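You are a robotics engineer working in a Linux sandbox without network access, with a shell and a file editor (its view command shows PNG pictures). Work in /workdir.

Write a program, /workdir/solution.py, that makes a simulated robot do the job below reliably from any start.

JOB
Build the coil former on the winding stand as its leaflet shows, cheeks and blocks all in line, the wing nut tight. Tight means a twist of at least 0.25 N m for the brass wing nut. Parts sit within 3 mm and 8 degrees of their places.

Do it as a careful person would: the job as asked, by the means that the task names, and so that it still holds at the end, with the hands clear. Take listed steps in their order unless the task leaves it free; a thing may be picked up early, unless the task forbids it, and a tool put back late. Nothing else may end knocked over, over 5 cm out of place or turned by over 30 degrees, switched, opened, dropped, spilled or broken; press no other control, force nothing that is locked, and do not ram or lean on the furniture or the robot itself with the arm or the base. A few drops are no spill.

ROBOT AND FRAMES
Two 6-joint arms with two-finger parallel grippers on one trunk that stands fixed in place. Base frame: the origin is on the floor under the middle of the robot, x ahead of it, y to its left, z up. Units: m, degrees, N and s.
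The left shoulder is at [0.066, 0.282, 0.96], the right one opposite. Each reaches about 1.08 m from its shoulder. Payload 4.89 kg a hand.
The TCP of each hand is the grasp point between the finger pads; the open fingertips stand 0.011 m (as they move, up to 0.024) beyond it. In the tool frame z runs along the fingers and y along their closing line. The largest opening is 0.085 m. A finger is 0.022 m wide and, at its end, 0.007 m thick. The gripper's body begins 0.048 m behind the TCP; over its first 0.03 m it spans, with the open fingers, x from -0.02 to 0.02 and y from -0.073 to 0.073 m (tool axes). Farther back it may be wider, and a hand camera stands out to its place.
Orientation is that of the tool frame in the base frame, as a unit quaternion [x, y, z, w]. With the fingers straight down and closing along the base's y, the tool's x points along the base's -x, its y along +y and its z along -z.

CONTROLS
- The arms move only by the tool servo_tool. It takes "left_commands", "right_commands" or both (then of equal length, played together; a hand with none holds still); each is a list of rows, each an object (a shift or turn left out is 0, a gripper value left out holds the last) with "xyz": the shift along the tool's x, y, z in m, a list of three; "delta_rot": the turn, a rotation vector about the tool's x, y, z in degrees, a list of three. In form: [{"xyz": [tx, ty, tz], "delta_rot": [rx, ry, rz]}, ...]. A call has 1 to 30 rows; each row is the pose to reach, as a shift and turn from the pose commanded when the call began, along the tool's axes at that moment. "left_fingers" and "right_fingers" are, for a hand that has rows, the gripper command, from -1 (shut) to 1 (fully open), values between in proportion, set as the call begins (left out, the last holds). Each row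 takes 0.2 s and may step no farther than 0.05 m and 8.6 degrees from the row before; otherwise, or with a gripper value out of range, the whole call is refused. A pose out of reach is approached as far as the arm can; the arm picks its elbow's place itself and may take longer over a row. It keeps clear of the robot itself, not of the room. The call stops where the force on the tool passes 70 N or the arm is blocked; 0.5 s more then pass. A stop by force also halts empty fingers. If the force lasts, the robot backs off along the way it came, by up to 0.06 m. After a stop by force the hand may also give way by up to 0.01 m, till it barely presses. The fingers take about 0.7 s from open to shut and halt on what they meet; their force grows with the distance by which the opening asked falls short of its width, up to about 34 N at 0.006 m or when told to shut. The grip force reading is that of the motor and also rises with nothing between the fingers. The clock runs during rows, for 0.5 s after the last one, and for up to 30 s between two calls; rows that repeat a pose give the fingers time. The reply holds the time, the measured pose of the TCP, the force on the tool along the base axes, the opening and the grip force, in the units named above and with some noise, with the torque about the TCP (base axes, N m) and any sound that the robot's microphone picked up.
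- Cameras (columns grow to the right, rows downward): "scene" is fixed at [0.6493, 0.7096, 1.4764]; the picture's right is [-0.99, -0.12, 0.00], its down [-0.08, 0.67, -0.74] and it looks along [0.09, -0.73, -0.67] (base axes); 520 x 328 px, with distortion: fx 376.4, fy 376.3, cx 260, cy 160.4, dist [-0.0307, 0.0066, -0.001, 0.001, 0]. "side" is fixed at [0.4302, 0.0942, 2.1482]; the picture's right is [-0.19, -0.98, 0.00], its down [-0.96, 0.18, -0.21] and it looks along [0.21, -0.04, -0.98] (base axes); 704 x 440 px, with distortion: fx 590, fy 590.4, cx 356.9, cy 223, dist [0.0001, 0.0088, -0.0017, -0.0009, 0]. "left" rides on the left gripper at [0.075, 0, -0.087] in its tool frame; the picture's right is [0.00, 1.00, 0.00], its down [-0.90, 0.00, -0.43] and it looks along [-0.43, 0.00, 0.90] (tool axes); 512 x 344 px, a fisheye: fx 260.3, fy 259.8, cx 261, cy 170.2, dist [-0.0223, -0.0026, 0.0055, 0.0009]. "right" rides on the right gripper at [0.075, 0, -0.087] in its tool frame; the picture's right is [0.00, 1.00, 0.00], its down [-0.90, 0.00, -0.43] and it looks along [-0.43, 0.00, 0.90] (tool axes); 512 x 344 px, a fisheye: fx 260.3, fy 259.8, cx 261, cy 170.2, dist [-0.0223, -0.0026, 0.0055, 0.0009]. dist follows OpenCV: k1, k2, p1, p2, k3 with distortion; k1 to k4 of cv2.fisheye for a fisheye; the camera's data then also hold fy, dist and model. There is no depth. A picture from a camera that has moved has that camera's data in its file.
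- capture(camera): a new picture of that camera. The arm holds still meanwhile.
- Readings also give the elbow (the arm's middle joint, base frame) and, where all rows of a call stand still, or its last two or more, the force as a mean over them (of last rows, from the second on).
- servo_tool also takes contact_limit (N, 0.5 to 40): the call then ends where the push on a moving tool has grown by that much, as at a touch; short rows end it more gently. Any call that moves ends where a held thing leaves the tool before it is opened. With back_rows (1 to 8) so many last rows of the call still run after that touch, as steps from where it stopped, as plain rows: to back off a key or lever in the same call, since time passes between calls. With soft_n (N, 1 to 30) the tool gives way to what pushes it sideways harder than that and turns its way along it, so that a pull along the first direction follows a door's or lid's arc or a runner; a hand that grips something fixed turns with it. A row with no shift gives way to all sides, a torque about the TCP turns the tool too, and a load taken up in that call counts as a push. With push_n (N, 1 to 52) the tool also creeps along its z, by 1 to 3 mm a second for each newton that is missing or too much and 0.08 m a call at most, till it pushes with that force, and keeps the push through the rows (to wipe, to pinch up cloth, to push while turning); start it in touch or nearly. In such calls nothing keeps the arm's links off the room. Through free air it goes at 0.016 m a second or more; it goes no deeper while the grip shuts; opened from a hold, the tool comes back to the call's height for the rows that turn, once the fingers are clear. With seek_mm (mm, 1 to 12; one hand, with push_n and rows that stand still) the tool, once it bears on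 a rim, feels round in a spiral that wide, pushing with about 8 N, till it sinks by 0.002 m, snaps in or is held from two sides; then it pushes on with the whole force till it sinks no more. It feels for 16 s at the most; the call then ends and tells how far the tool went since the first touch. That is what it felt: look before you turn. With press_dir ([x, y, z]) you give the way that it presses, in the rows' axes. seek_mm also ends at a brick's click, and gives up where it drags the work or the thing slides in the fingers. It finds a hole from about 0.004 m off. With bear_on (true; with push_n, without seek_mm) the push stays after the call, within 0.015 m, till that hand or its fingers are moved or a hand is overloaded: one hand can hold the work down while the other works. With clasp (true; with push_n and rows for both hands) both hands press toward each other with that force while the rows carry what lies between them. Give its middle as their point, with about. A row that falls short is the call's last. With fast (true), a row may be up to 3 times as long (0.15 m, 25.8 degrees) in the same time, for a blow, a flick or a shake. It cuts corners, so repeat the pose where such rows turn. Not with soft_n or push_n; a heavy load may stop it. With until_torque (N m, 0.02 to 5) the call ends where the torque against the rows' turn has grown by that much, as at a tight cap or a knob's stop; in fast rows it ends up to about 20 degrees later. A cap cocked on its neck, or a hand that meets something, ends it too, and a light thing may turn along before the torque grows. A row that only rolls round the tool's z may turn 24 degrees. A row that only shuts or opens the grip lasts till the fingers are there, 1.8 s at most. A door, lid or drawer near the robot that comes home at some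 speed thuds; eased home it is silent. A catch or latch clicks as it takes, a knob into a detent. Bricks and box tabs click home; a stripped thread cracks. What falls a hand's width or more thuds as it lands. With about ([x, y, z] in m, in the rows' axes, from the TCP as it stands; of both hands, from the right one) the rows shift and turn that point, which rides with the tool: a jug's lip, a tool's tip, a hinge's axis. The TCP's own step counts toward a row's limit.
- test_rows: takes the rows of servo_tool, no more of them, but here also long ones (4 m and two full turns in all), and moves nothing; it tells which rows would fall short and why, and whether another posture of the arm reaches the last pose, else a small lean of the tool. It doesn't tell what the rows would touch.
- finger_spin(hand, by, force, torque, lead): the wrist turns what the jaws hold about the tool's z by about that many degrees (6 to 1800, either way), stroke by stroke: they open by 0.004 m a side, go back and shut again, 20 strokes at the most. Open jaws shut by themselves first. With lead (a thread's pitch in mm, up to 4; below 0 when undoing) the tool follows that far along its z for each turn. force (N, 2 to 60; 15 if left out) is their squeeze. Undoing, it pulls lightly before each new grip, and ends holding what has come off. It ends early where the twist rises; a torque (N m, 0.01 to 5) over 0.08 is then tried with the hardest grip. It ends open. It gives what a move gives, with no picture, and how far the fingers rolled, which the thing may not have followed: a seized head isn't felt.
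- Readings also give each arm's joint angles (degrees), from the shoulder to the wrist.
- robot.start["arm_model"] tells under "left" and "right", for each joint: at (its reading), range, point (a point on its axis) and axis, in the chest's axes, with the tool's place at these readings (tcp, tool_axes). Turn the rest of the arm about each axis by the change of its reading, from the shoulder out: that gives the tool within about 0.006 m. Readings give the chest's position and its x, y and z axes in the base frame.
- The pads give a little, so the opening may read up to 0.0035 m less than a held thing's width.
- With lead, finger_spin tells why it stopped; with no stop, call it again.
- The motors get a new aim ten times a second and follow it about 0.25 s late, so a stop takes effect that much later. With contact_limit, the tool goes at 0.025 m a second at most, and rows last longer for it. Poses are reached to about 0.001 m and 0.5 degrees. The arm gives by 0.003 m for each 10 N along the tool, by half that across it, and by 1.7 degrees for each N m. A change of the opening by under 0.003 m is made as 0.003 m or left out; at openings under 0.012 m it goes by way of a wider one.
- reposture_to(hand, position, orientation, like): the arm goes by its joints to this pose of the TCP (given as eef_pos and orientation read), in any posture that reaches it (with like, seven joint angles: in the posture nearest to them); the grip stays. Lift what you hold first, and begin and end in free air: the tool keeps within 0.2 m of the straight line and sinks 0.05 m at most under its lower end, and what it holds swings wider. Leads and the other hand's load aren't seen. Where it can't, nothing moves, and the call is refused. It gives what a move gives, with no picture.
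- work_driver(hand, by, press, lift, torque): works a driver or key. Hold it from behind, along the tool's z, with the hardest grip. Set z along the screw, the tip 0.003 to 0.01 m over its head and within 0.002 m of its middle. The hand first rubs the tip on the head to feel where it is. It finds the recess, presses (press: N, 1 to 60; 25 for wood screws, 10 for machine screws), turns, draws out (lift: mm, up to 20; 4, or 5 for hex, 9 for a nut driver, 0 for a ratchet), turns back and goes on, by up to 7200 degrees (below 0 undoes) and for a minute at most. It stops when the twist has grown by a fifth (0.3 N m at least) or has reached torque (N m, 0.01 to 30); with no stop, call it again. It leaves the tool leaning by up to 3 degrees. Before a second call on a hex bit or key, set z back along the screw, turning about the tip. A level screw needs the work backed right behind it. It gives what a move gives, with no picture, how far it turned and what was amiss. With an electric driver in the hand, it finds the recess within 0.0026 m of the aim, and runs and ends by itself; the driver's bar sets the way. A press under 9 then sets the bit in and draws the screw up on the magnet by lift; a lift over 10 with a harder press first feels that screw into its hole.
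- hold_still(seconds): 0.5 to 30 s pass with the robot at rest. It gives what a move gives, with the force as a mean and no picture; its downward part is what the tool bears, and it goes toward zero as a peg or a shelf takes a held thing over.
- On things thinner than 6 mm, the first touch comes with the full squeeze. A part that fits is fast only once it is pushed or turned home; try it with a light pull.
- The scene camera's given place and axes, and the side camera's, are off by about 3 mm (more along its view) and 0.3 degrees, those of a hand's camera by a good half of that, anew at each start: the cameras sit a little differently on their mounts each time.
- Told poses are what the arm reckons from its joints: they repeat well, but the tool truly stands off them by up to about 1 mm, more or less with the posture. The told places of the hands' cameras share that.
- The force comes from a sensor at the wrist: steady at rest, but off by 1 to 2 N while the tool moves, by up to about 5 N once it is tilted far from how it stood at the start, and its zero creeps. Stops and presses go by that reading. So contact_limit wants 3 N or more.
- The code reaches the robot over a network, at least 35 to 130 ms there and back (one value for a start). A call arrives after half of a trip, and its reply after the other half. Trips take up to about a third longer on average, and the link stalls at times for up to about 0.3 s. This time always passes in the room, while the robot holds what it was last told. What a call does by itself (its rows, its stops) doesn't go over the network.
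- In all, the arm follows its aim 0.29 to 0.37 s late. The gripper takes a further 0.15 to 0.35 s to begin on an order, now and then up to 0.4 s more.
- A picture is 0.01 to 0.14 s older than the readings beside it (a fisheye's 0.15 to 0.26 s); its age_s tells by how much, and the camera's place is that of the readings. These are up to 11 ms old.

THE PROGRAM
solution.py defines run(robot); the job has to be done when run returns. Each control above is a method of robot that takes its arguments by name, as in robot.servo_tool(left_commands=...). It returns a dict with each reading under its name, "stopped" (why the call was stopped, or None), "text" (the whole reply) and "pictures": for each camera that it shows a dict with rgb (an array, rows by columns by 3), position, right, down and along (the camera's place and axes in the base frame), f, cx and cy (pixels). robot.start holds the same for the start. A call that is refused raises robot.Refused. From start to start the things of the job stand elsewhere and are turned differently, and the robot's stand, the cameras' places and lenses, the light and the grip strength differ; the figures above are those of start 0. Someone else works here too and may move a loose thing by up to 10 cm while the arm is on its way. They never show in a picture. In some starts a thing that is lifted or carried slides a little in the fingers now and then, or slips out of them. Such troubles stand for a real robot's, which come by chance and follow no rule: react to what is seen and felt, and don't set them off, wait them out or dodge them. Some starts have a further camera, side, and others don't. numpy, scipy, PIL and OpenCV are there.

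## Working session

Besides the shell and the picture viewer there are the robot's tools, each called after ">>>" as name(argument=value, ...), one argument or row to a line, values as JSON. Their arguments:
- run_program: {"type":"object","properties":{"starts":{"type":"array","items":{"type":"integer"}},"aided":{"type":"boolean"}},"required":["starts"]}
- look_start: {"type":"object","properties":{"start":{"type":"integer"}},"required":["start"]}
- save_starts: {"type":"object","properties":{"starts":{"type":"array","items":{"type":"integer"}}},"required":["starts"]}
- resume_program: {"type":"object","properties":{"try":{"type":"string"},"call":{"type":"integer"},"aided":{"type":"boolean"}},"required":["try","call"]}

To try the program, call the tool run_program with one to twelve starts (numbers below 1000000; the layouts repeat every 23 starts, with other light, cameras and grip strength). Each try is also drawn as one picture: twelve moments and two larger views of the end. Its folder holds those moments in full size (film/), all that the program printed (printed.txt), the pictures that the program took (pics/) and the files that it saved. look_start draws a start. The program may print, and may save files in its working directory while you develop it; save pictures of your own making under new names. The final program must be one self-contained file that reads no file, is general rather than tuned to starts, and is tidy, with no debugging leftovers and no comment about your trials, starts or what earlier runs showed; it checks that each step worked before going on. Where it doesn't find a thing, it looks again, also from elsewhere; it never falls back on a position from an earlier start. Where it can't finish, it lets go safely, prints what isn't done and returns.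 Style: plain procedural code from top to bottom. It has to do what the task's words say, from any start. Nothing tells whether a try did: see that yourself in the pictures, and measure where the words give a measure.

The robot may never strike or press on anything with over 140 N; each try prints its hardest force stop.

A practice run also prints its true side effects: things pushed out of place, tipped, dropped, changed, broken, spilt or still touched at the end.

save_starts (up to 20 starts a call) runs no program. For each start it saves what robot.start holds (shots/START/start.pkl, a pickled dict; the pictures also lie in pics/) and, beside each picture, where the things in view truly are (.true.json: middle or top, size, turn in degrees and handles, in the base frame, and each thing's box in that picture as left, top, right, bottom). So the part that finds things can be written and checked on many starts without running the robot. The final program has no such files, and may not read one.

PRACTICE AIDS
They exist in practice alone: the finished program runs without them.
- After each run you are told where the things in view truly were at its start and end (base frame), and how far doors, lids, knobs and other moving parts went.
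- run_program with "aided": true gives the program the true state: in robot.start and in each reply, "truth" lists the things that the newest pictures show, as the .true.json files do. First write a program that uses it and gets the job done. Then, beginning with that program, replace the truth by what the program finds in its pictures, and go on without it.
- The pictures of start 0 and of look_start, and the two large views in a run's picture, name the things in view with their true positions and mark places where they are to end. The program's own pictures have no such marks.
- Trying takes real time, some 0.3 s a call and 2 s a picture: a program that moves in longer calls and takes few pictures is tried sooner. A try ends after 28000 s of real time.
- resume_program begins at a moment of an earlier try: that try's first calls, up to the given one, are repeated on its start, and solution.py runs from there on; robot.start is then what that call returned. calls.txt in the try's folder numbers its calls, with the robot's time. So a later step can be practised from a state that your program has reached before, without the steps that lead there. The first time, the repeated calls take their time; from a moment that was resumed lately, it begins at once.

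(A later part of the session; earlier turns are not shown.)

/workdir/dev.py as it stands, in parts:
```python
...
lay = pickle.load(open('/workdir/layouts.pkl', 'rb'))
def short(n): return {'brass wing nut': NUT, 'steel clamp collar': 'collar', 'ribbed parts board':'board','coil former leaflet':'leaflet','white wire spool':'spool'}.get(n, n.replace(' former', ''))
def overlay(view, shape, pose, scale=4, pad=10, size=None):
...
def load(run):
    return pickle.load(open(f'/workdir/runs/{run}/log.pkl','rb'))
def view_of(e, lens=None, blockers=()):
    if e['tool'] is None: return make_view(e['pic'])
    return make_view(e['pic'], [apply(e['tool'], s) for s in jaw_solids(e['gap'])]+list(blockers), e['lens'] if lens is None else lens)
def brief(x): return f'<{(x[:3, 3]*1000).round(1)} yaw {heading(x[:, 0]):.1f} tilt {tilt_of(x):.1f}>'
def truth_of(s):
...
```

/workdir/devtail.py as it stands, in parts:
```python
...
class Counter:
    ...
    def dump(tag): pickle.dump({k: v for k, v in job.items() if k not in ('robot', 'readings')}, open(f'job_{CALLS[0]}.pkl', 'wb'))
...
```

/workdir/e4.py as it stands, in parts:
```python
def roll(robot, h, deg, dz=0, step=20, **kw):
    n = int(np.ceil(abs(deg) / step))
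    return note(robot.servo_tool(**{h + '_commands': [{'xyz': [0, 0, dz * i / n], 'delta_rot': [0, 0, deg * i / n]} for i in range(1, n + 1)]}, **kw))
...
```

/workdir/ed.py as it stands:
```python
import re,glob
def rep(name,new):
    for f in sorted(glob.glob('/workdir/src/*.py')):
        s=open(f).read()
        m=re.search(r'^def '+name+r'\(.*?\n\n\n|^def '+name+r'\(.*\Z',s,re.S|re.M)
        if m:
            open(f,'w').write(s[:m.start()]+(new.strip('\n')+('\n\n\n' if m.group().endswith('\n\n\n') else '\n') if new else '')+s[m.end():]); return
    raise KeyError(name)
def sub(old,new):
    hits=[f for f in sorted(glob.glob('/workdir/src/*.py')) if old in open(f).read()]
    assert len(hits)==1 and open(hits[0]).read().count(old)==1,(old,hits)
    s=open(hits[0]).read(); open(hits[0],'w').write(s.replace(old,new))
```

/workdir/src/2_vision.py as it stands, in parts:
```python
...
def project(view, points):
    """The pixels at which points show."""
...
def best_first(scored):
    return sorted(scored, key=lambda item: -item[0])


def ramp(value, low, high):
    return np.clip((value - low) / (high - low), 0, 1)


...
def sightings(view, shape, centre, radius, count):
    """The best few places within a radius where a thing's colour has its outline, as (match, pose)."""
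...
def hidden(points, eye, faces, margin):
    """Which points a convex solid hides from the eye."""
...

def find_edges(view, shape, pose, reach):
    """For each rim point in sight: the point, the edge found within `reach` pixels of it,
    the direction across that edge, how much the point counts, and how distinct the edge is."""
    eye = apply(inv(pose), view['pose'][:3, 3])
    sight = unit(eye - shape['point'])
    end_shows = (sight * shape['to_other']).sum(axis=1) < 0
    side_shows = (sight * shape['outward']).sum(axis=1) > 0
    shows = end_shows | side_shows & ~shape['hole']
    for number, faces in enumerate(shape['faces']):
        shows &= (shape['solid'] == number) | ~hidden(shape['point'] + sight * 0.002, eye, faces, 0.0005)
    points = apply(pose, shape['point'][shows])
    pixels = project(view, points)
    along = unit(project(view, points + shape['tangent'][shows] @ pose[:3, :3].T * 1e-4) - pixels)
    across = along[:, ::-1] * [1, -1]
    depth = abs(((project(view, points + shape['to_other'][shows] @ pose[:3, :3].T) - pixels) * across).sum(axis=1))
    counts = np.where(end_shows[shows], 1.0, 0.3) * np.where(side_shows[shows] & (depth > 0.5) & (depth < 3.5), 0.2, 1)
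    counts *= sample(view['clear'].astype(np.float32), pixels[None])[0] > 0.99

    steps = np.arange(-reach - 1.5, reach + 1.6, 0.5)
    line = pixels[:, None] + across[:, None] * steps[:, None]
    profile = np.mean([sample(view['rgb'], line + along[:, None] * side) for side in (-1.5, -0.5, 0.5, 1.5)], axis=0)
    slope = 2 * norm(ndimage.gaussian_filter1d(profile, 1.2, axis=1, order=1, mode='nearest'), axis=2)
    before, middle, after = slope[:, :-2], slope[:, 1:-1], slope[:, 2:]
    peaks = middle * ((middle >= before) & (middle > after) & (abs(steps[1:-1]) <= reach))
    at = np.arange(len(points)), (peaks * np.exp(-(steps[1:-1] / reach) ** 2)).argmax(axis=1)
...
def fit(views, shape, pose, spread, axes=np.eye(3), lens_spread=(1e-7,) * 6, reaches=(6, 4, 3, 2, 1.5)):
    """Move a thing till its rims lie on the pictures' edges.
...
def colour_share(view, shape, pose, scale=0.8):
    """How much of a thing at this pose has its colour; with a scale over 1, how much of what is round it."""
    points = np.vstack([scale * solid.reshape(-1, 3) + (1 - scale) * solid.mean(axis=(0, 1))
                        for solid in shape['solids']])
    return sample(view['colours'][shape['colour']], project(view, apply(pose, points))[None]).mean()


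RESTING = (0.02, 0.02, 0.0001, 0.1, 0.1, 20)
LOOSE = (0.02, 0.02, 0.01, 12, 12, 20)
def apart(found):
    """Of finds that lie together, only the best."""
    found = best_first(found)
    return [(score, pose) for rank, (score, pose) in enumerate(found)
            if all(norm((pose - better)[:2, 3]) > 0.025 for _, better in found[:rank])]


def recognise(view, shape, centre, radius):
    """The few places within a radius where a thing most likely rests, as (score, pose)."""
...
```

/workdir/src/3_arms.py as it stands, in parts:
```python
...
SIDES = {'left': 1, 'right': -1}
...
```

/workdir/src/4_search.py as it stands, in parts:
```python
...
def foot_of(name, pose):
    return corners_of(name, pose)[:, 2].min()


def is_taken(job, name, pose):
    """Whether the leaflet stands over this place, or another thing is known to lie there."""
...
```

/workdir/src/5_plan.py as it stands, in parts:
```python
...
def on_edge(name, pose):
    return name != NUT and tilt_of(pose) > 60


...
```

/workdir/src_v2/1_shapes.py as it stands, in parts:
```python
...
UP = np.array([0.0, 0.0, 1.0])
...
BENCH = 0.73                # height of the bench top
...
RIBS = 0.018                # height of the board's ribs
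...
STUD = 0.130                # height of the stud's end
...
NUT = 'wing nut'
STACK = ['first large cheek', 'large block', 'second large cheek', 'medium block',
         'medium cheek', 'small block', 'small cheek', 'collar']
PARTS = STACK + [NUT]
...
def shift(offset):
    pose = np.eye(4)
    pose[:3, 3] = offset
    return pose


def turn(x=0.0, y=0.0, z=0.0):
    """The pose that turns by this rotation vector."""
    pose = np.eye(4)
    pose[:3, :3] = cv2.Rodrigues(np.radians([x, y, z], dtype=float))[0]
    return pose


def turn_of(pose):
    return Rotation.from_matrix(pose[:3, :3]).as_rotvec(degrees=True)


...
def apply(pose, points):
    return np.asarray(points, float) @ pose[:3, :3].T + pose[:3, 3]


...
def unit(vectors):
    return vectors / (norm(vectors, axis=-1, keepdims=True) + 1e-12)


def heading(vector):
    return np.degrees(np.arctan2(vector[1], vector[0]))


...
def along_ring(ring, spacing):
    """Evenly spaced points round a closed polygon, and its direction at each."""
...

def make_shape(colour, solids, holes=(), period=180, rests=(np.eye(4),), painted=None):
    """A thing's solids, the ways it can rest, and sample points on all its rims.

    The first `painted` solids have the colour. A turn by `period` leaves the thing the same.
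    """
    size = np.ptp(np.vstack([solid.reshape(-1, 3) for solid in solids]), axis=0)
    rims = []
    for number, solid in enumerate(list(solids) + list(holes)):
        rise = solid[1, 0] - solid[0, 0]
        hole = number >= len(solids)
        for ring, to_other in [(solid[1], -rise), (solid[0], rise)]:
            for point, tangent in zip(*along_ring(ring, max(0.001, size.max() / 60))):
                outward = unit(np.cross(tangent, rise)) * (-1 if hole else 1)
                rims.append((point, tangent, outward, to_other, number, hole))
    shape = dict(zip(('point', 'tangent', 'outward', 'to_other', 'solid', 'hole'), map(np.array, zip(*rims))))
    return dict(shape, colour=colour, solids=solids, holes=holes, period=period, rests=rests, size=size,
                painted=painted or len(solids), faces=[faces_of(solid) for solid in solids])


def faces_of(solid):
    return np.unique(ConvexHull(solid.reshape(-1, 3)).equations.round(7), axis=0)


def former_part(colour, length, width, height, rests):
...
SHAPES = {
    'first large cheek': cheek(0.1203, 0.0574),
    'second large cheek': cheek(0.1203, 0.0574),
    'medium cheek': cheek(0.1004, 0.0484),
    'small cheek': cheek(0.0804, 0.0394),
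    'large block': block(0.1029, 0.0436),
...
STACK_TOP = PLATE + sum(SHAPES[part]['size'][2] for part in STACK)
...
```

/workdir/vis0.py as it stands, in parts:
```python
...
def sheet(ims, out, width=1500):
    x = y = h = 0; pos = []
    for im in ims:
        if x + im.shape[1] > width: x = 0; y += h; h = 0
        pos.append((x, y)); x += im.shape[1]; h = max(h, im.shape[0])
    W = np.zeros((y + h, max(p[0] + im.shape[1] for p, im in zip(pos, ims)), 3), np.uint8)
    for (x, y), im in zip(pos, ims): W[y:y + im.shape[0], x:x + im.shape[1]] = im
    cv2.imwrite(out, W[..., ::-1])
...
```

View /workdir/v/b.png

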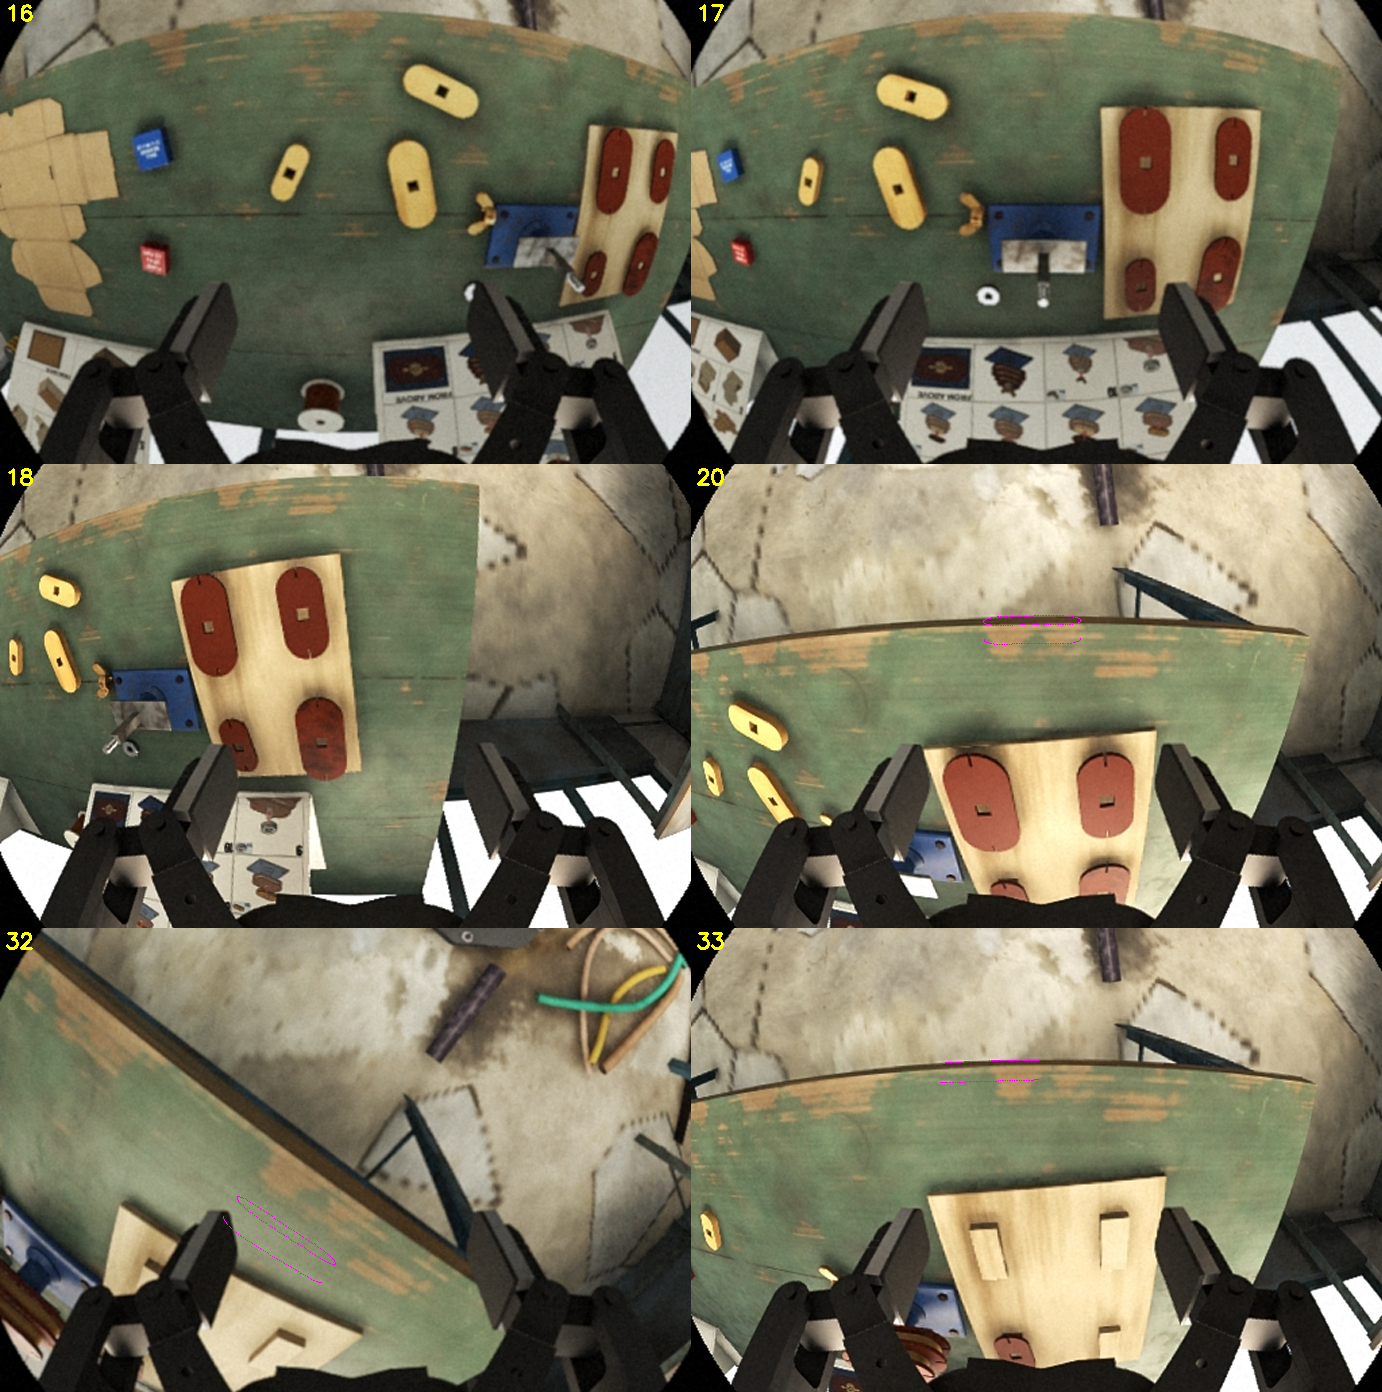

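View /workdir/v/a.png

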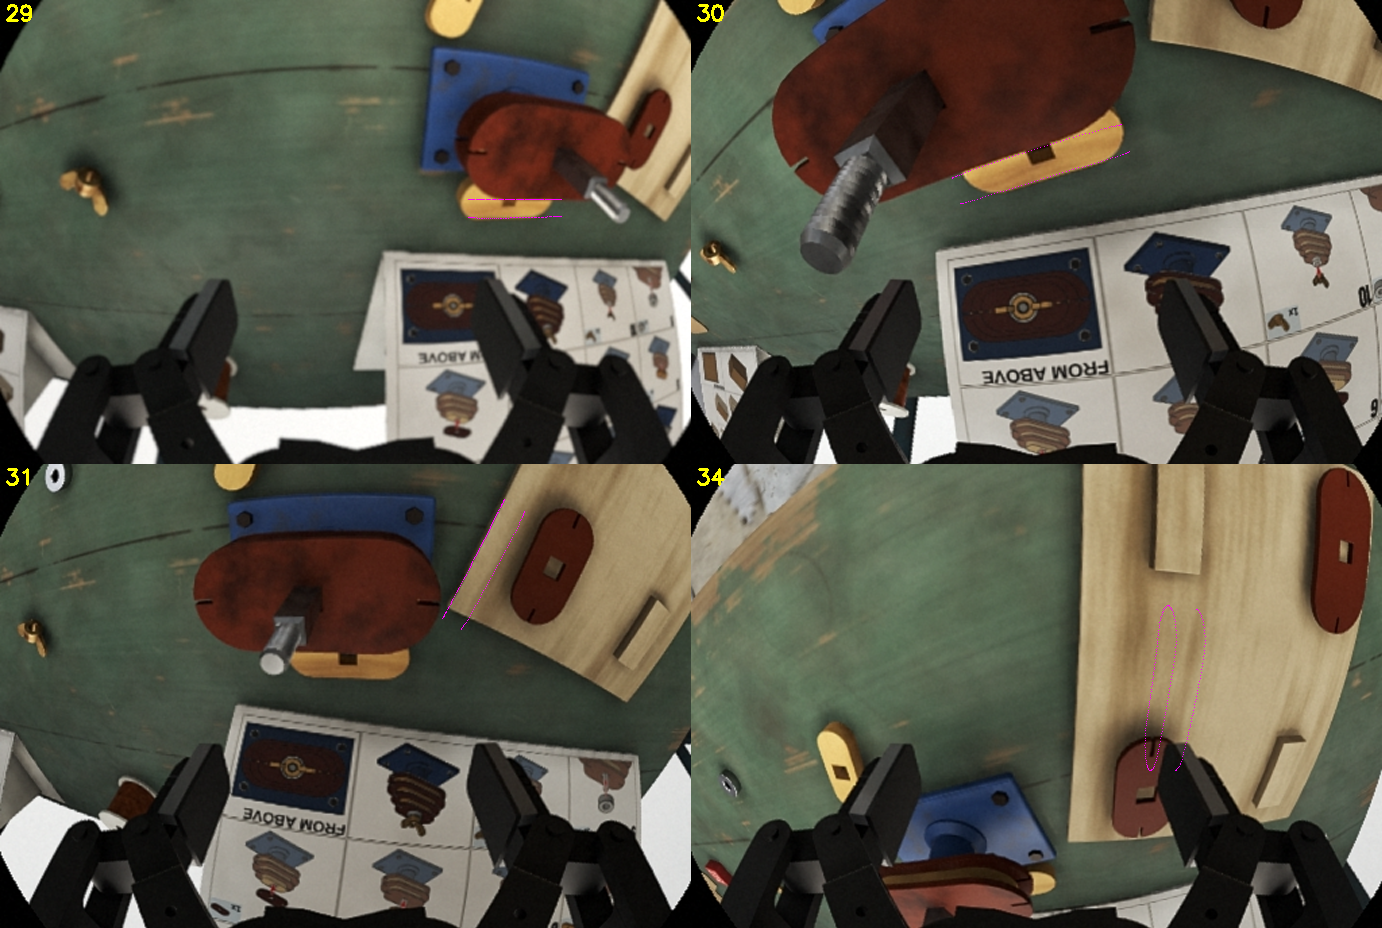

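```bash
cd /workdir && cat > t.py <<'E'
exec(open('dev.py').read())
L=load('018_start2314'); c=L[16]['places']['stand'][:3,3]; ims=[]
for i in (16,17,18):
    v=view_of(L[i]); sh=SHAPES['small block']
    print(i,[(round(float(m),2),brief(p)) for m,p in sightings(v,sh,c,.58,3)])
    print('   ',[(round(float(m),2),brief(p)) for m,p in recognise(v,sh,c,.58)])
    ims+= [np.repeat((v['colours']['wood']*255).astype(np.uint8)[...,None],3,2)]
sheet(ims,'v/a.png')
E
python3 t.py
```

```text
16 [(0.71, '<[ 769.6 -401.   730. ] yaw 150.0 tilt 0.0>'), (0.56, '<[607.2  57.2 730. ] yaw 90.0 tilt 0.0>'), (0.55, '<[ 607.2 -113.9  730. ] yaw 90.0 tilt 0.0>'), (0.84, '<[ 763.4 -409.5  742.8] yaw 150.0 tilt 90.0>'), (0.63, '<[726.1 -14.6 742.8] yaw 0.0 tilt 90.0>'), (0.62, '<[594.9  54.3 742.8] yaw 90.0 tilt 90.0>')]
    [(0.58, '<[ 769.5 -399.   730. ] yaw 153.7 tilt 0.0>'), (0.46, '<[725.7 -11.2 742.9] yaw 3.4 tilt 90.0>'), (0.44, '<[606.1  55.5 730. ] yaw 90.8 tilt 0.0>'), (0.17, '<[ 606.2 -107.9  730. ] yaw 89.7 tilt 0.0>'), (0.15, '<[587.8 -85.7 742.8] yaw 93.9 tilt 90.0>')]
17 [(0.6, '<[940.7   5.  730. ] yaw 10.0 tilt 0.0>'), (0.58, '<[ 610.1 -105.2  730. ] yaw 90.0 tilt 0.0>'), (0.54, '<[ 772.5 -395.2  730. ] yaw 140.0 tilt 0.0>'), (0.61, '<[748.2 -11.8 742.8] yaw 10.0 tilt 90.0>'), (0.59, '<[597.8  65.9 742.8] yaw 90.0 tilt 90.0>'), (0.58, '<[ 597.8 -105.2  742.8] yaw 90.0 tilt 90.0>')]
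    [(0.47, '<[745.1 -12.9 742.8] yaw 4.5 tilt 90.0>'), (0.33, '<[607.3  63.6 730. ] yaw 87.3 tilt 0.0>'), (0.25, '<[932.6   1.8 742.9] yaw 7.1 tilt 90.0>'), (0.19, '<[607.7 -94.4 730. ] yaw 90.0 tilt 0.0>')]
18 [(0.63, '<[610.1 -99.4 730. ] yaw 90.0 tilt 0.0>'), (0.59, '<[607.2  74.6 730. ] yaw 90.0 tilt 0.0>'), (0.55, '<[ 821.8 -180.6  730. ] yaw 170.0 tilt 0.0>'), (0.63, '<[597.8  74.6 742.8] yaw 90.0 tilt 90.0>'), (0.62, '<[597.8 -93.6 742.8] yaw 90.0 tilt 90.0>'), (0.62, '<[ 814.9 -181.2  742.8] yaw 170.0 tilt 90.0>')]
    [(0.6, '<[608.5  71.9 730. ] yaw 90.7 tilt 0.0>'), (0.52, '<[ 812.1 -182.4  742.8] yaw 160.5 tilt 90.0>'), (0.28, '<[608.7 -99.7 730. ] yaw 89.3 tilt 0.0>'), (0.25, '<[595.1 -65.  742.8] yaw 89.1 tilt 90.0>')]
```

View /workdir/v/a.png

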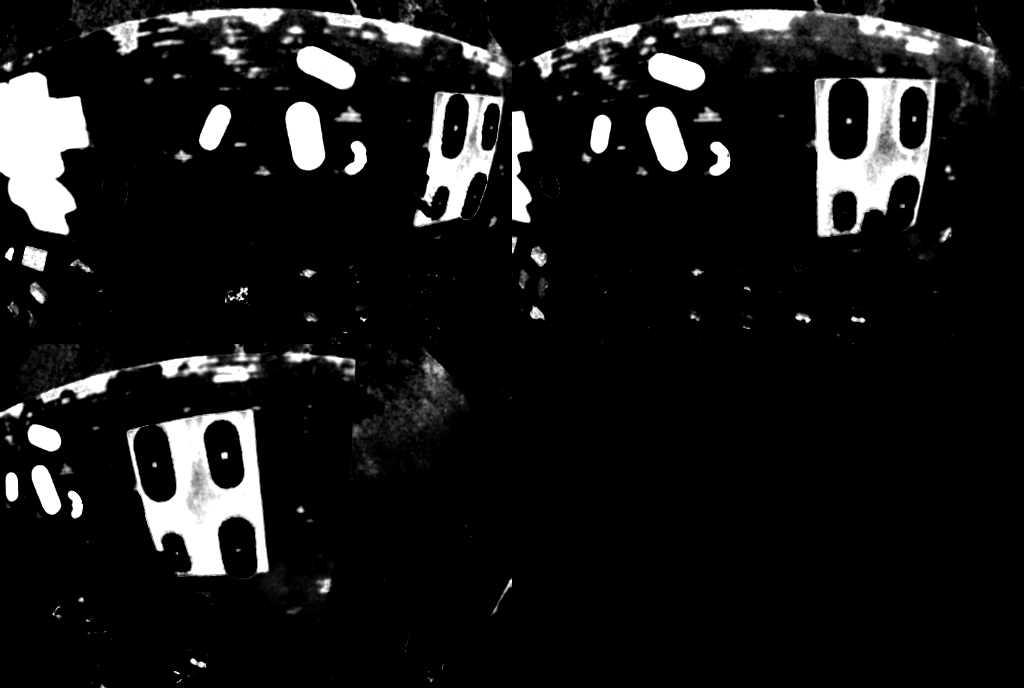

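```bash
cd /workdir && cat > e1.py <<'E'
from ed import *
rep('make_shape','''
def make_shape(colour, solids, holes=(), period=180, rests=(np.eye(4),), painted=None):
    """A thing's solids, the ways it can rest, and sample points on its rims and on the seams between them.

    The first `painted` solids have the colour. A turn by `period` leaves the thing the same.
    """
    size = np.ptp(np.vstack([solid.reshape(-1, 3) for solid in solids]), axis=0)
    edges = []
    for number, (low, high) in enumerate(list(solids) + list(holes)):
        rise = high[0] - low[0]
        hole = number >= len(solids)
        for ring, to_other in [(high, -rise), (low, rise)]:
            for point, tangent in zip(*along_ring(ring, max(0.001, size.max() / 60))):
                outward = unit(np.cross(tangent, rise)) * (-1 if hole else 1)
                edges.append((point, tangent, outward, to_other, number, hole, False))
        if not hole and norm(rise) > 0.009:
            sides = unit(np.cross(np.roll(low, -1, axis=0) - low, rise))
            edges += [(low[at] + rise * share, unit(rise), sides[at], sides[at - 1] * 1e-6, number, False, True)
                      for at in range(len(low)) for share in np.linspace(0.15, 0.85, 5)]
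    shape = dict(zip(('point', 'tangent', 'outward', 'to_other', 'solid', 'hole', 'seam'), map(np.array, zip(*edges))))
    return dict(shape, colour=colour, solids=solids, holes=holes, period=period, rests=rests, size=size,
                painted=painted or len(solids), faces=[faces_of(solid) for solid in solids])
''')
sub('''    shows = end_shows | side_shows & ~shape['hole']
    for number, faces in enumerate(shape['faces']):
        shows &= (shape['solid'] == number) | ~hidden(shape['point'] + sight * 0.002, eye, faces, 0.0005)
''','''    shows = np.where(shape['seam'], end_shows == side_shows, end_shows | side_shows & ~shape['hole'])
    for number, faces in enumerate(shape['faces']):
        others = shows & (shape['solid'] != number)
        shows[others] = ~hidden((shape['point'] + sight * 0.002)[others], eye, faces, 0.0005)
    DBG.append(shows)  # DEV
''')
sub('''    counts = np.where(end_shows[shows], 1.0, 0.3) * np.where(side_shows[shows] & (depth > 0.5) & (depth < 3.5), 0.2, 1)
''','''    counts = np.select([shape['seam'], end_shows], [0.6, 1.0], 0.3)[shows]
    counts *= np.where(side_shows[shows] & (depth > 0.5) & (depth < 3.5), 0.2, 1)
''')
sub('''def find_edges(''','''import collections; DBG = collections.deque(maxlen=1)  # DEV
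def find_edges(''')
E
python3 e1.py; cat > b_make.py <<'E'
exec(open('dev.py').read())
# candidates (true and false) in the logged hand views
rng=np.random.default_rng(0); part=int(sys.argv[1]); out=[]
runs=[r for r in sorted(os.listdir('runs')) if r[:3] in('015','016','018')]
for run in runs[part::2]:
    L=load(run); s=int(run.split('start')[1])
    for i,e in enumerate(L):
        w=e['who']
        if not ('approach' in w or 'relocate' in w or 'drag' in w or 'assign' in w) or 'survey' in w and 'assign' not in w: continue
        v=view_of(e); eye=v['pose'][:3,3]; d=(v['pose']@turn(x=-10))[:3,2]
        if d[2]>-.3: continue
        c=eye+d*(BENCH-eye[2])/d[2]
        nxt=L[min(i+1,len(L)-1)]
        for n in PARTS:
            if n=='second large cheek': continue
            sh=SHAPES[n]
            known=[p for k,p in list(e['places'].items())+list(nxt['places'].items()) if k==n or 'large cheek' in k and 'large cheek' in n]
            for m,g in apart(sightings(v,sh,c,.14,2)) if 'cheek' in n else sightings(v,sh,c,.14,2):
                sc,p,_=fit([v],sh,g,RESTING)
                if sc>.3: out.append((run,i,n,p,'flat',sc,m))
                if .3<sc<.9:
                    sc,p=best_first(fit([v], sh, p @ turn(*tilt), LOOSE, reaches=(12, 9, 6, 6, 4, 3, 2, 1.5))[:2] for tilt in ((0, 0), (16, 0), (-16, 0)))[0]
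                    if sc>.5 and -0.004 < foot_of(n, p) - BENCH < RIBS + 0.008: out.append((run,i,n,p,'loose',sc,m))
    print(run,len(out),flush=True)
pickle.dump(out,open(f'/tmp/cand{part}.pkl','wb'))
E
export OMP_NUM_THREADS=1 OPENBLAS_NUM_THREADS=1; time (python3 b_make.py 0 & python3 b_make.py 1; wait)
```

```text
015_start17 120
015_start15 129
015_start20 271
015_start3 345
015_start4 393
015_start6 486
016_start1 767
016_start5 907
016_start2 1166
016_start8 1234
016_start7 1447
018_start2301 1772
016_start9 2108
018_start2304 1963
018_start2302 2186
018_start2307 2075
018_start2305 2276
018_start2309 2172
018_start2308 2377
018_start2311 2274
018_start2310 2494
018_start2313 2346
018_start2312 2576
018_start2314 3090
real	6m16.227s
user	11m19.679s
sys	0m1.207s
```

```bash
cd /workdir && cat > b_feat.py <<'E'
exec(open('dev.py').read())
part=int(sys.argv[1]); C=pickle.load(open(f'/tmp/cand{part}.pkl','rb')); out=[]
def truths(run,e,n):
    same=lambda k: k==n or 'large cheek' in k and 'large cheek' in n
    if e['truth']: return [np.array(t['centre']) for t in e['truth'] if same(short(t['name'])) and 'centre' in t]
    T=[p for k,p in truth_of(int(run.split('start')[1])).items() if same(k)]
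    if run.endswith('2301') and n=='medium block': return T+[np.array([.917,.021,.736])]
    if run.endswith('2314') and n=='small block': return T
    return T+[apply(p,UP*SHAPES[n]['size'][2]/2) for k,p in e['places'].items() if same(k)]
def feats(v,n,p):
    sh=SHAPES[n]; P,E,ac,cnt,dis=find_edges(v,sh,p,1.5); shows=DBG[0]; px=project(v,P)
    good=dis*ramp(abs(((px-E)*ac).sum(1)),1.3,.6); hole=sh['hole'][shows]
    mid=px.mean(0); o=ac*np.sign(((px-mid)*ac).sum(1))[:,None]
    ax=project(v,apply(p,[[0,0,0],[.01,0,0]])); a0=heading(ax[1]-ax[0])
    f={'all':(cnt*good).sum()/(cnt.sum()+1)}
    for K in (4,6,8):
        sec=(((heading(o.T)-a0)/360*K+.5)%K).astype(int); sec[hole]=K+sec[hole]%2
        ex=np.bincount(sec,cnt,K+2); se=np.bincount(sec,cnt*good,K+2)
        f[f's{K}']=(se/(ex+1)).sum()/max((ex/(ex+1)).sum(),1)
    f['hole']=(cnt*good)[hole].sum()/(cnt[hole].sum()+.5)
    f['in']=colour_share(v,sh,p); f['out']=colour_share(v,sh,p,1.5); f['n']=cnt.sum(); f['vis']=(cnt>0).mean(); f['dist']=norm((v['pose']-p)[:3,3])
    return f
last=None
for run,i,n,p,kind,sc,m in C:
    if not last or last[0]!=run: L=load(run)
    if last!=(run,i): e=L[i]; v=view_of(e); last=run,i
    c=apply(p,UP*SHAPES[n]['size'][2]/2); d=min([norm(c-t) for t in truths(run,e,n)]+[1])
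    pl={k:q for k,q in e['places'].items() if not('large cheek' in k and 'large cheek' in n and q[2,3]<.77)}
    out.append(dict(feats(v,n,p),run=run,i=i,name=n,pose=p,kind=kind,m=m,d=d,taken=is_taken({'places':pl},n,p),edge=on_edge(n,p)))
pickle.dump(out,open(f'/tmp/feat{part}.pkl','wb'))
E
cat > b_show.py <<'E'
import pickle,numpy as np,sys
np.set_printoptions(precision=2,suppress=True,linewidth=200)
F=sum((pickle.load(open(f'/tmp/feat{k}.pkl','rb')) for k in (0,1)),[])
for g in ('cheek','block','collar','nut'):
  for edge in (False,True):
    G=[f for f in F if g in f['name'] and f['in']>.3 and not f['taken'] and f['edge']==edge and f['vis']>.5]
    T=[f for f in G if f['d']<.003 and f['kind']=='flat']; X=[f for f in G if f['d']>.025]
    if not G: continue
    print(g,'edge' if edge else '',len(T),len(X))
    for k in sys.argv[1:]:
        print(f'   {k:5} true',np.percentile([f[k] for f in T] or [0],[1,5,10,25,50]),' false',np.percentile([f[k] for f in X] or [0],[50,90,97,99,100]))
E
export OMP_NUM_THREADS=1 OPENBLAS_NUM_THREADS=1; time (python3 b_feat.py 0 & python3 b_feat.py 1; wait); python3 b_show.py all s4 s6 s8 hole
```

```text
cheek  187 189
   all   true [0.59 0.71 0.78 0.92 0.96]  false [0.4  0.62 0.72 0.76 0.79]
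   s4    true [0.52 0.64 0.76 0.89 0.95]  false [0.37 0.57 0.69 0.74 0.74]
   s6    true [0.53 0.65 0.75 0.87 0.94]  false [0.37 0.54 0.64 0.69 0.73]
   s8    true [0.53 0.65 0.77 0.89 0.95]  false [0.38 0.57 0.68 0.7  0.71]
   hole  true [0.13 0.32 0.68 0.84 0.92]  false [0.29 0.57 0.71 0.79 0.92]
block  149 583
   all   true [0.59 0.9  0.95 0.97 0.98]  false [0.36 0.5  0.61 0.82 0.89]
   s4    true [0.63 0.89 0.92 0.96 0.98]  false [0.28 0.4  0.47 0.62 0.71]
   s6    true [0.61 0.86 0.91 0.95 0.98]  false [0.29 0.42 0.51 0.59 0.77]
   s8    true [0.61 0.84 0.91 0.95 0.98]  false [0.27 0.38 0.47 0.58 0.88]
   hole  true [0.46 0.84 0.88 0.95 0.97]  false [0.11 0.4  0.64 0.86 0.93]
block edge 56 993
   all   true [0.33 0.34 0.43 0.91 0.94]  false [0.44 0.8  0.88 0.91 0.96]
   s4    true [0.54 0.59 0.65 0.85 0.9 ]  false [0.33 0.47 0.59 0.65 0.8 ]
   s6    true [0.46 0.48 0.54 0.88 0.93]  false [0.35 0.52 0.6  0.65 0.84]
   s8    true [0.56 0.58 0.64 0.81 0.88]  false [0.3  0.46 0.58 0.64 0.82]
   hole  true [0. 0. 0. 0. 0.]  false [0.   0.27 0.45 0.58 0.85]
collar  39 57
   all   true [0.75 0.78 0.81 0.84 0.89]  false [0.41 0.8  0.89 0.91 0.92]
   s4    true [0.75 0.79 0.8  0.83 0.88]  false [0.39 0.55 0.6  0.66 0.71]
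   s6    true [0.77 0.79 0.81 0.85 0.9 ]  false [0.41 0.58 0.64 0.69 0.76]
   s8    true [0.77 0.81 0.82 0.86 0.91]  false [0.4  0.58 0.62 0.68 0.71]
   hole  true [0.53 0.58 0.64 0.71 0.78]  false [0.31 0.49 0.57 0.58 0.6 ]
collar edge 0 251
   all   true [0. 0. 0. 0. 0.]  false [0.49 0.85 0.87 0.89 0.94]
   s4    true [0. 0. 0. 0. 0.]  false [0.42 0.59 0.66 0.7  0.74]
   s6    true [0. 0. 0. 0. 0.]  false [0.45 0.61 0.67 0.72 0.76]
   s8    true [0. 0. 0. 0. 0.]  false [0.42 0.59 0.68 0.7  0.74]
   hole  true [0. 0. 0. 0. 0.]  false [0.   0.42 0.58 0.67 0.78]
nut  43 429
   all   true [0.35 0.39 0.42 0.63 0.78]  false [0.34 0.52 0.6  0.65 0.81]
   s4    true [0.36 0.38 0.42 0.56 0.78]  false [0.33 0.43 0.49 0.53 0.64]
   s6    true [0.34 0.4  0.42 0.57 0.76]  false [0.32 0.43 0.5  0.55 0.58]
   s8    true [0.35 0.38 0.43 0.58 0.78]  false [0.31 0.4  0.47 0.5  0.62]
   hole  true [0. 0. 0. 0. 0.]  false [0.08 0.39 0.52 0.63 0.69]
real	0m7.321s
user	0m12.652s
sys	0m0.342s
```

```bash
cd /workdir && cat > b_view.py <<'E'
exec(open('dev.py').read())
F=sum((pickle.load(open(f'/tmp/feat{k}.pkl','rb')) for k in (0,1)),[]); key=sys.argv[1]; Ls={}
def im(f):
    if f['run'] not in Ls: Ls[f['run']]=load(f['run'])
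    v=view_of(Ls[f['run']][f['i']]); o=overlay(v,SHAPES[f['name']],f['pose'],size=170,pad=15); c=np.zeros((172,172,3),np.uint8); c[:o.shape[0],:o.shape[1]]=o
    cv2.putText(c,f"{f[key]:.2f} {f['kind'][0]} {f['name'][:3]} o{f['out']:.1f}",(2,12),0,.42,(255,0,255),1); cv2.putText(c,f"{f['run'][1:3]}/{f['run'][9:]}/{f['i']} v{f['vis']:.1f}",(2,168),0,.42,(255,0,255),1); return c
ims=[]
for g in ('cheek','block','collar','nut'):
    G=[f for f in F if g in f['name'] and f['in']>.3 and not f['taken'] and f['vis']>.5]
    ims+=[im(f) for f in sorted([f for f in G if f['d']>.025],key=lambda f:-f[key])[:8]]
    best={}
    for f in G:
        if f['d']<.003 and f[key]>best.get((f['run'],f['i'],f['name']),{key:0})[key]: best[f['run'],f['i'],f['name']]=f
    ims+=[im(f) for f in sorted(best.values(),key=lambda f:f[key])[:8]]
sheet(ims,'v/a.png')
E
python3 b_view.py s4
```

```text
(no output)
```

View /workdir/v/a.png

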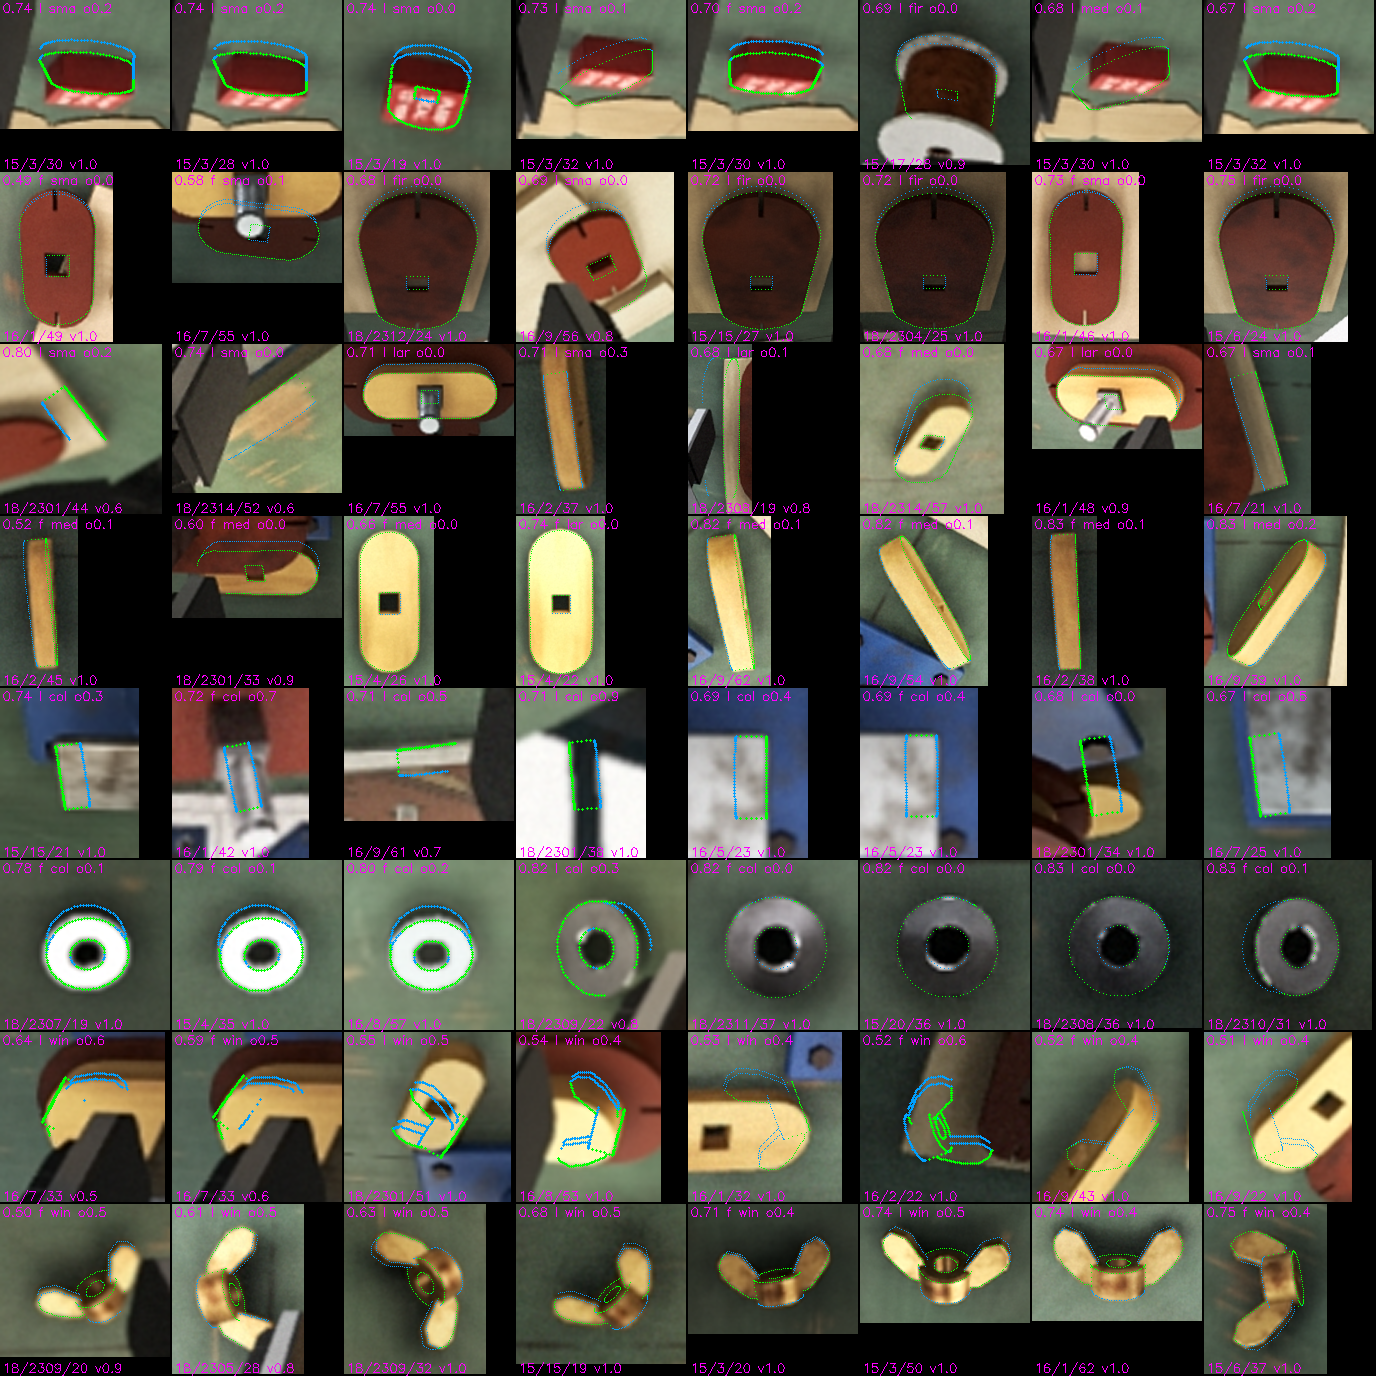

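```bash
cd /workdir && cat > t_cal.py <<'E'
exec(open('dev.py').read())
for run in sys.argv[1:]:
    run=os.path.basename(run); L=load(run); s=int(run.split('start')[1]); line=run
    for h in SIDES:
        M=[e for e in L if 'measure_stand' in e['who'] and e['camera']==h]
        vs=[view_of(e,np.eye(4)) for e in M]
        seen, stand, lens = fit(vs, SHAPES['stand'], M[0]['places']['stand'], (0.02, 0.02, 0.0002, 0.02, 0.02, 20), lens_spread=(0.001, 0.001, 0.002, 0.15, 0.15, 0.15), reaches=(16, 12, 8, 6, 4, 3, 2, 2, 1.5))
        old=L[-1]['stands'][h]
        line+=f' | {h[0]} {len(M)} {seen:.2f} old {(old[:2,3]-lay[s%23][0][:2])*1000} new {(stand[:2,3]-lay[s%23][0][:2])*1000} {stand[2,3]*1000-730:.1f} lens {(lens[:3,3]*1000).round(1)} {turn_of(lens)}'
    print(line)
E
python3 t_cal.py runs/018_*; cat > t.py <<'E'
exec(open('dev.py').read())
ims=[]
for run in ('018_start2313','018_start2312','018_start2302'):
    L=load(run); E=[e for e in L if 'see_on_stand' in e['who']]
    for pair in (E[:2],E[2:4]):
        vs=[view_of(e) for e in pair]; stand=pair[0]['stands'][pair[0]['camera']]
        for sp in (.0001,.001):
            s,p=best_first([fit(vs, SHAPES[NUT], stand @ shift(UP * height) @ turn(z=angle),(sp, sp, 0.003, 0.3, 0.3, 10))[:2] for height in np.linspace(STACK_TOP,STUD, 3) for angle in range(0, 180, 15)])[0]
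            print(run,sp,round(s,2),brief(inv(stand)@p),[e['pic']['age_s'] for e in pair])
            ims+=[overlay(v,SHAPES[NUT],p,size=300,pad=12) for v in vs]
sheet(ims[:16],'v/a.png')
E
python3 t.py
```

```text
018_start2301 | l 6 0.77 old [-1.26  4.1 ] new [-1.27  4.13] 0.4 lens [ 1.6 -0.6  4.8] [-0.33  0.18  0.34] | r 6 0.81 old [-0.98  3.73] new [-0.98  3.73] 0.6 lens [-1.2  0.9  4.5] [-0.24  0.02 -0.37]
018_start2302 | l 6 0.84 old [-5.31  0.81] new [-5.32  0.83] 0.3 lens [ 0.5 -1.5 -1. ] [-0.22  0.28 -0.15] | r 6 0.80 old [-5.49  0.18] new [-5.5   0.15] 0.6 lens [-0.9  0.3  0. ] [-0.26  0.25 -0.08]
018_start2304 | l 6 0.83 old [-1.17  0.06] new [-1.18  0.08] 0.5 lens [ 0.4 -0.7 -3.7] [-0.29 -0.02  0.06] | r 6 0.82 old [-0.92 -0.64] new [-0.94 -0.66] 1.2 lens [-0.2 -0.3  3.8] [-0.48  0.09  0.05]
018_start2305 | l 6 0.79 old [-1.81 -0.84] new [-1.81 -0.84] 0.3 lens [-0.5  0.1  2.8] [-0.17  0.15  0.23] | r 6 0.81 old [-1.95 -0.27] new [-1.96 -0.26] 0.5 lens [-0.1  2.3 -2. ] [-0.34  0.05  0.06]
018_start2307 | l 6 0.81 old [ 2.14 -3.49] new [ 2.12 -3.5 ] -0.0 lens [ 1.3 -0.6  0.5] [-0.11  0.14  0.05] | r 6 0.82 old [ 2.19 -3.14] new [ 2.19 -3.1 ] 0.2 lens [-0.9  2.1  0.8] [-0.03  0.11 -0.23]
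018_start2308 | l 6 0.81 old [-1.67  5.46] new [-1.68  5.44] 0.2 lens [ 0.9 -0.5  2.4] [-0.27  0.2  -0.02] | r 6 0.80 old [-0.95  5.96] new [-0.98  5.93] 0.1 lens [ 0.5 -1.3  0.6] [-0.35 -0.01  0.2 ]
018_start2309 | l 6 0.72 old [-1.33  0.69] new [-1.36  0.69] 0.6 lens [ 1.1 -1.  -2.1] [-0.28  0.22  0.18] | r 6 0.81 old [-1.29  0.22] new [-1.3   0.21] 0.5 lens [0.5 1.2 2.1] [-0.12 -0.05  0.06]
018_start2310 | l 6 0.78 old [ 2.93 -2.32] new [ 2.93 -2.26] 0.3 lens [ 1.7 -0.3  0.7] [-0.06  0.13  0.25] | r 6 0.81 old [ 3.33 -3.39] new [ 3.33 -3.38] 0.9 lens [-0.3  0.7  3.6] [-0.42  0.18  0.06]
018_start2311 | l 6 0.82 old [-1.78 -2.37] new [-1.84 -2.35] -0.3 lens [-1.1  0.2  2.7] [-0.04  0.37 -0.23] | r 6 0.81 old [-0.38 -3.21] new [-0.39 -3.18] -0.1 lens [-2.8 -1.1  1.8] [-0.21 -0.09 -0.09]
018_start2312 | l 6 0.78 old [-1.67  3.63] new [-1.68  3.62] 0.2 lens [-0.4 -1.4  2.3] [-0.13  0.29 -0.3 ] | r 6 0.83 old [-1.38  3.99] new [-1.4   4.01] 0.2 lens [-2.   0.7  3.3] [-0.14  0.02  0.1 ]
018_start2313 | l 6 0.83 old [ 0.43 -2.73] new [ 0.39 -2.72] 0.2 lens [ 0.7 -1.4  3. ] [-0.12  0.15  0.4 ] | r 6 0.78 old [-1.36 -1.99] new [-1.36 -1.96] 0.4 lens [-1.6  1.  -0.2] [-0.14 -0.01  0.43]
018_start2314 | l 6 0.69 old [-1.31 -4.29] new [-1.28 -4.37] 0.5 lens [ 1.3 -1.6 -0.7] [-0.34 -0.07  0.25] | r 6 0.74 old [-1.03 -4.53] new [-1.02 -4.53] 0.8 lens [-0.7 -0.5  2.7] [-0.23  0.04  0.  ]
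018_start2313 0.0001 0.54 <[  0.3   0.1 125.6] yaw 99.0 tilt 0.2> [0.182, 0.193]
018_start2313 0.001 0.8 <[  0.6   1.2 127. ] yaw 100.0 tilt 0.1> [0.182, 0.193]
018_start2313 0.0001 0.54 <[ -0.    0.3 115.6] yaw 29.7 tilt 0.2> [0.196, 0.21]
018_start2313 0.001 0.78 <[  0.8   1.4 117.5] yaw 28.5 tilt 0.2> [0.196, 0.21]
018_start2312 0.0001 0.72 <[  0.3   0.2 128.8] yaw 100.3 tilt 0.2> [0.207, 0.182]
018_start2312 0.001 0.75 <[  0.4   0.4 128.7] yaw 100.3 tilt 0.1> [0.207, 0.182]
018_start2312 0.0001 0.62 <[  0.    0.2 119.1] yaw 21.5 tilt 0.0> [0.209, 0.19]
018_start2312 0.001 0.7 <[  0.2   0.5 118.5] yaw 21.9 tilt 0.1> [0.209, 0.19]
018_start2302 0.0001 0.6 <[  0.2  -0.  127.4] yaw 99.6 tilt 0.2> [0.218, 0.211]
018_start2302 0.001 0.63 <[  0.5  -0.1 127. ] yaw 99.1 tilt 0.1> [0.218, 0.211]
018_start2302 0.0001 0.7 <[  0.    0.  118.6] yaw 27.0 tilt 0.0> [0.219, 0.21]
018_start2302 0.001 0.74 <[  0.5   0.3 118.4] yaw 27.0 tilt 0.1> [0.219, 0.21]
```

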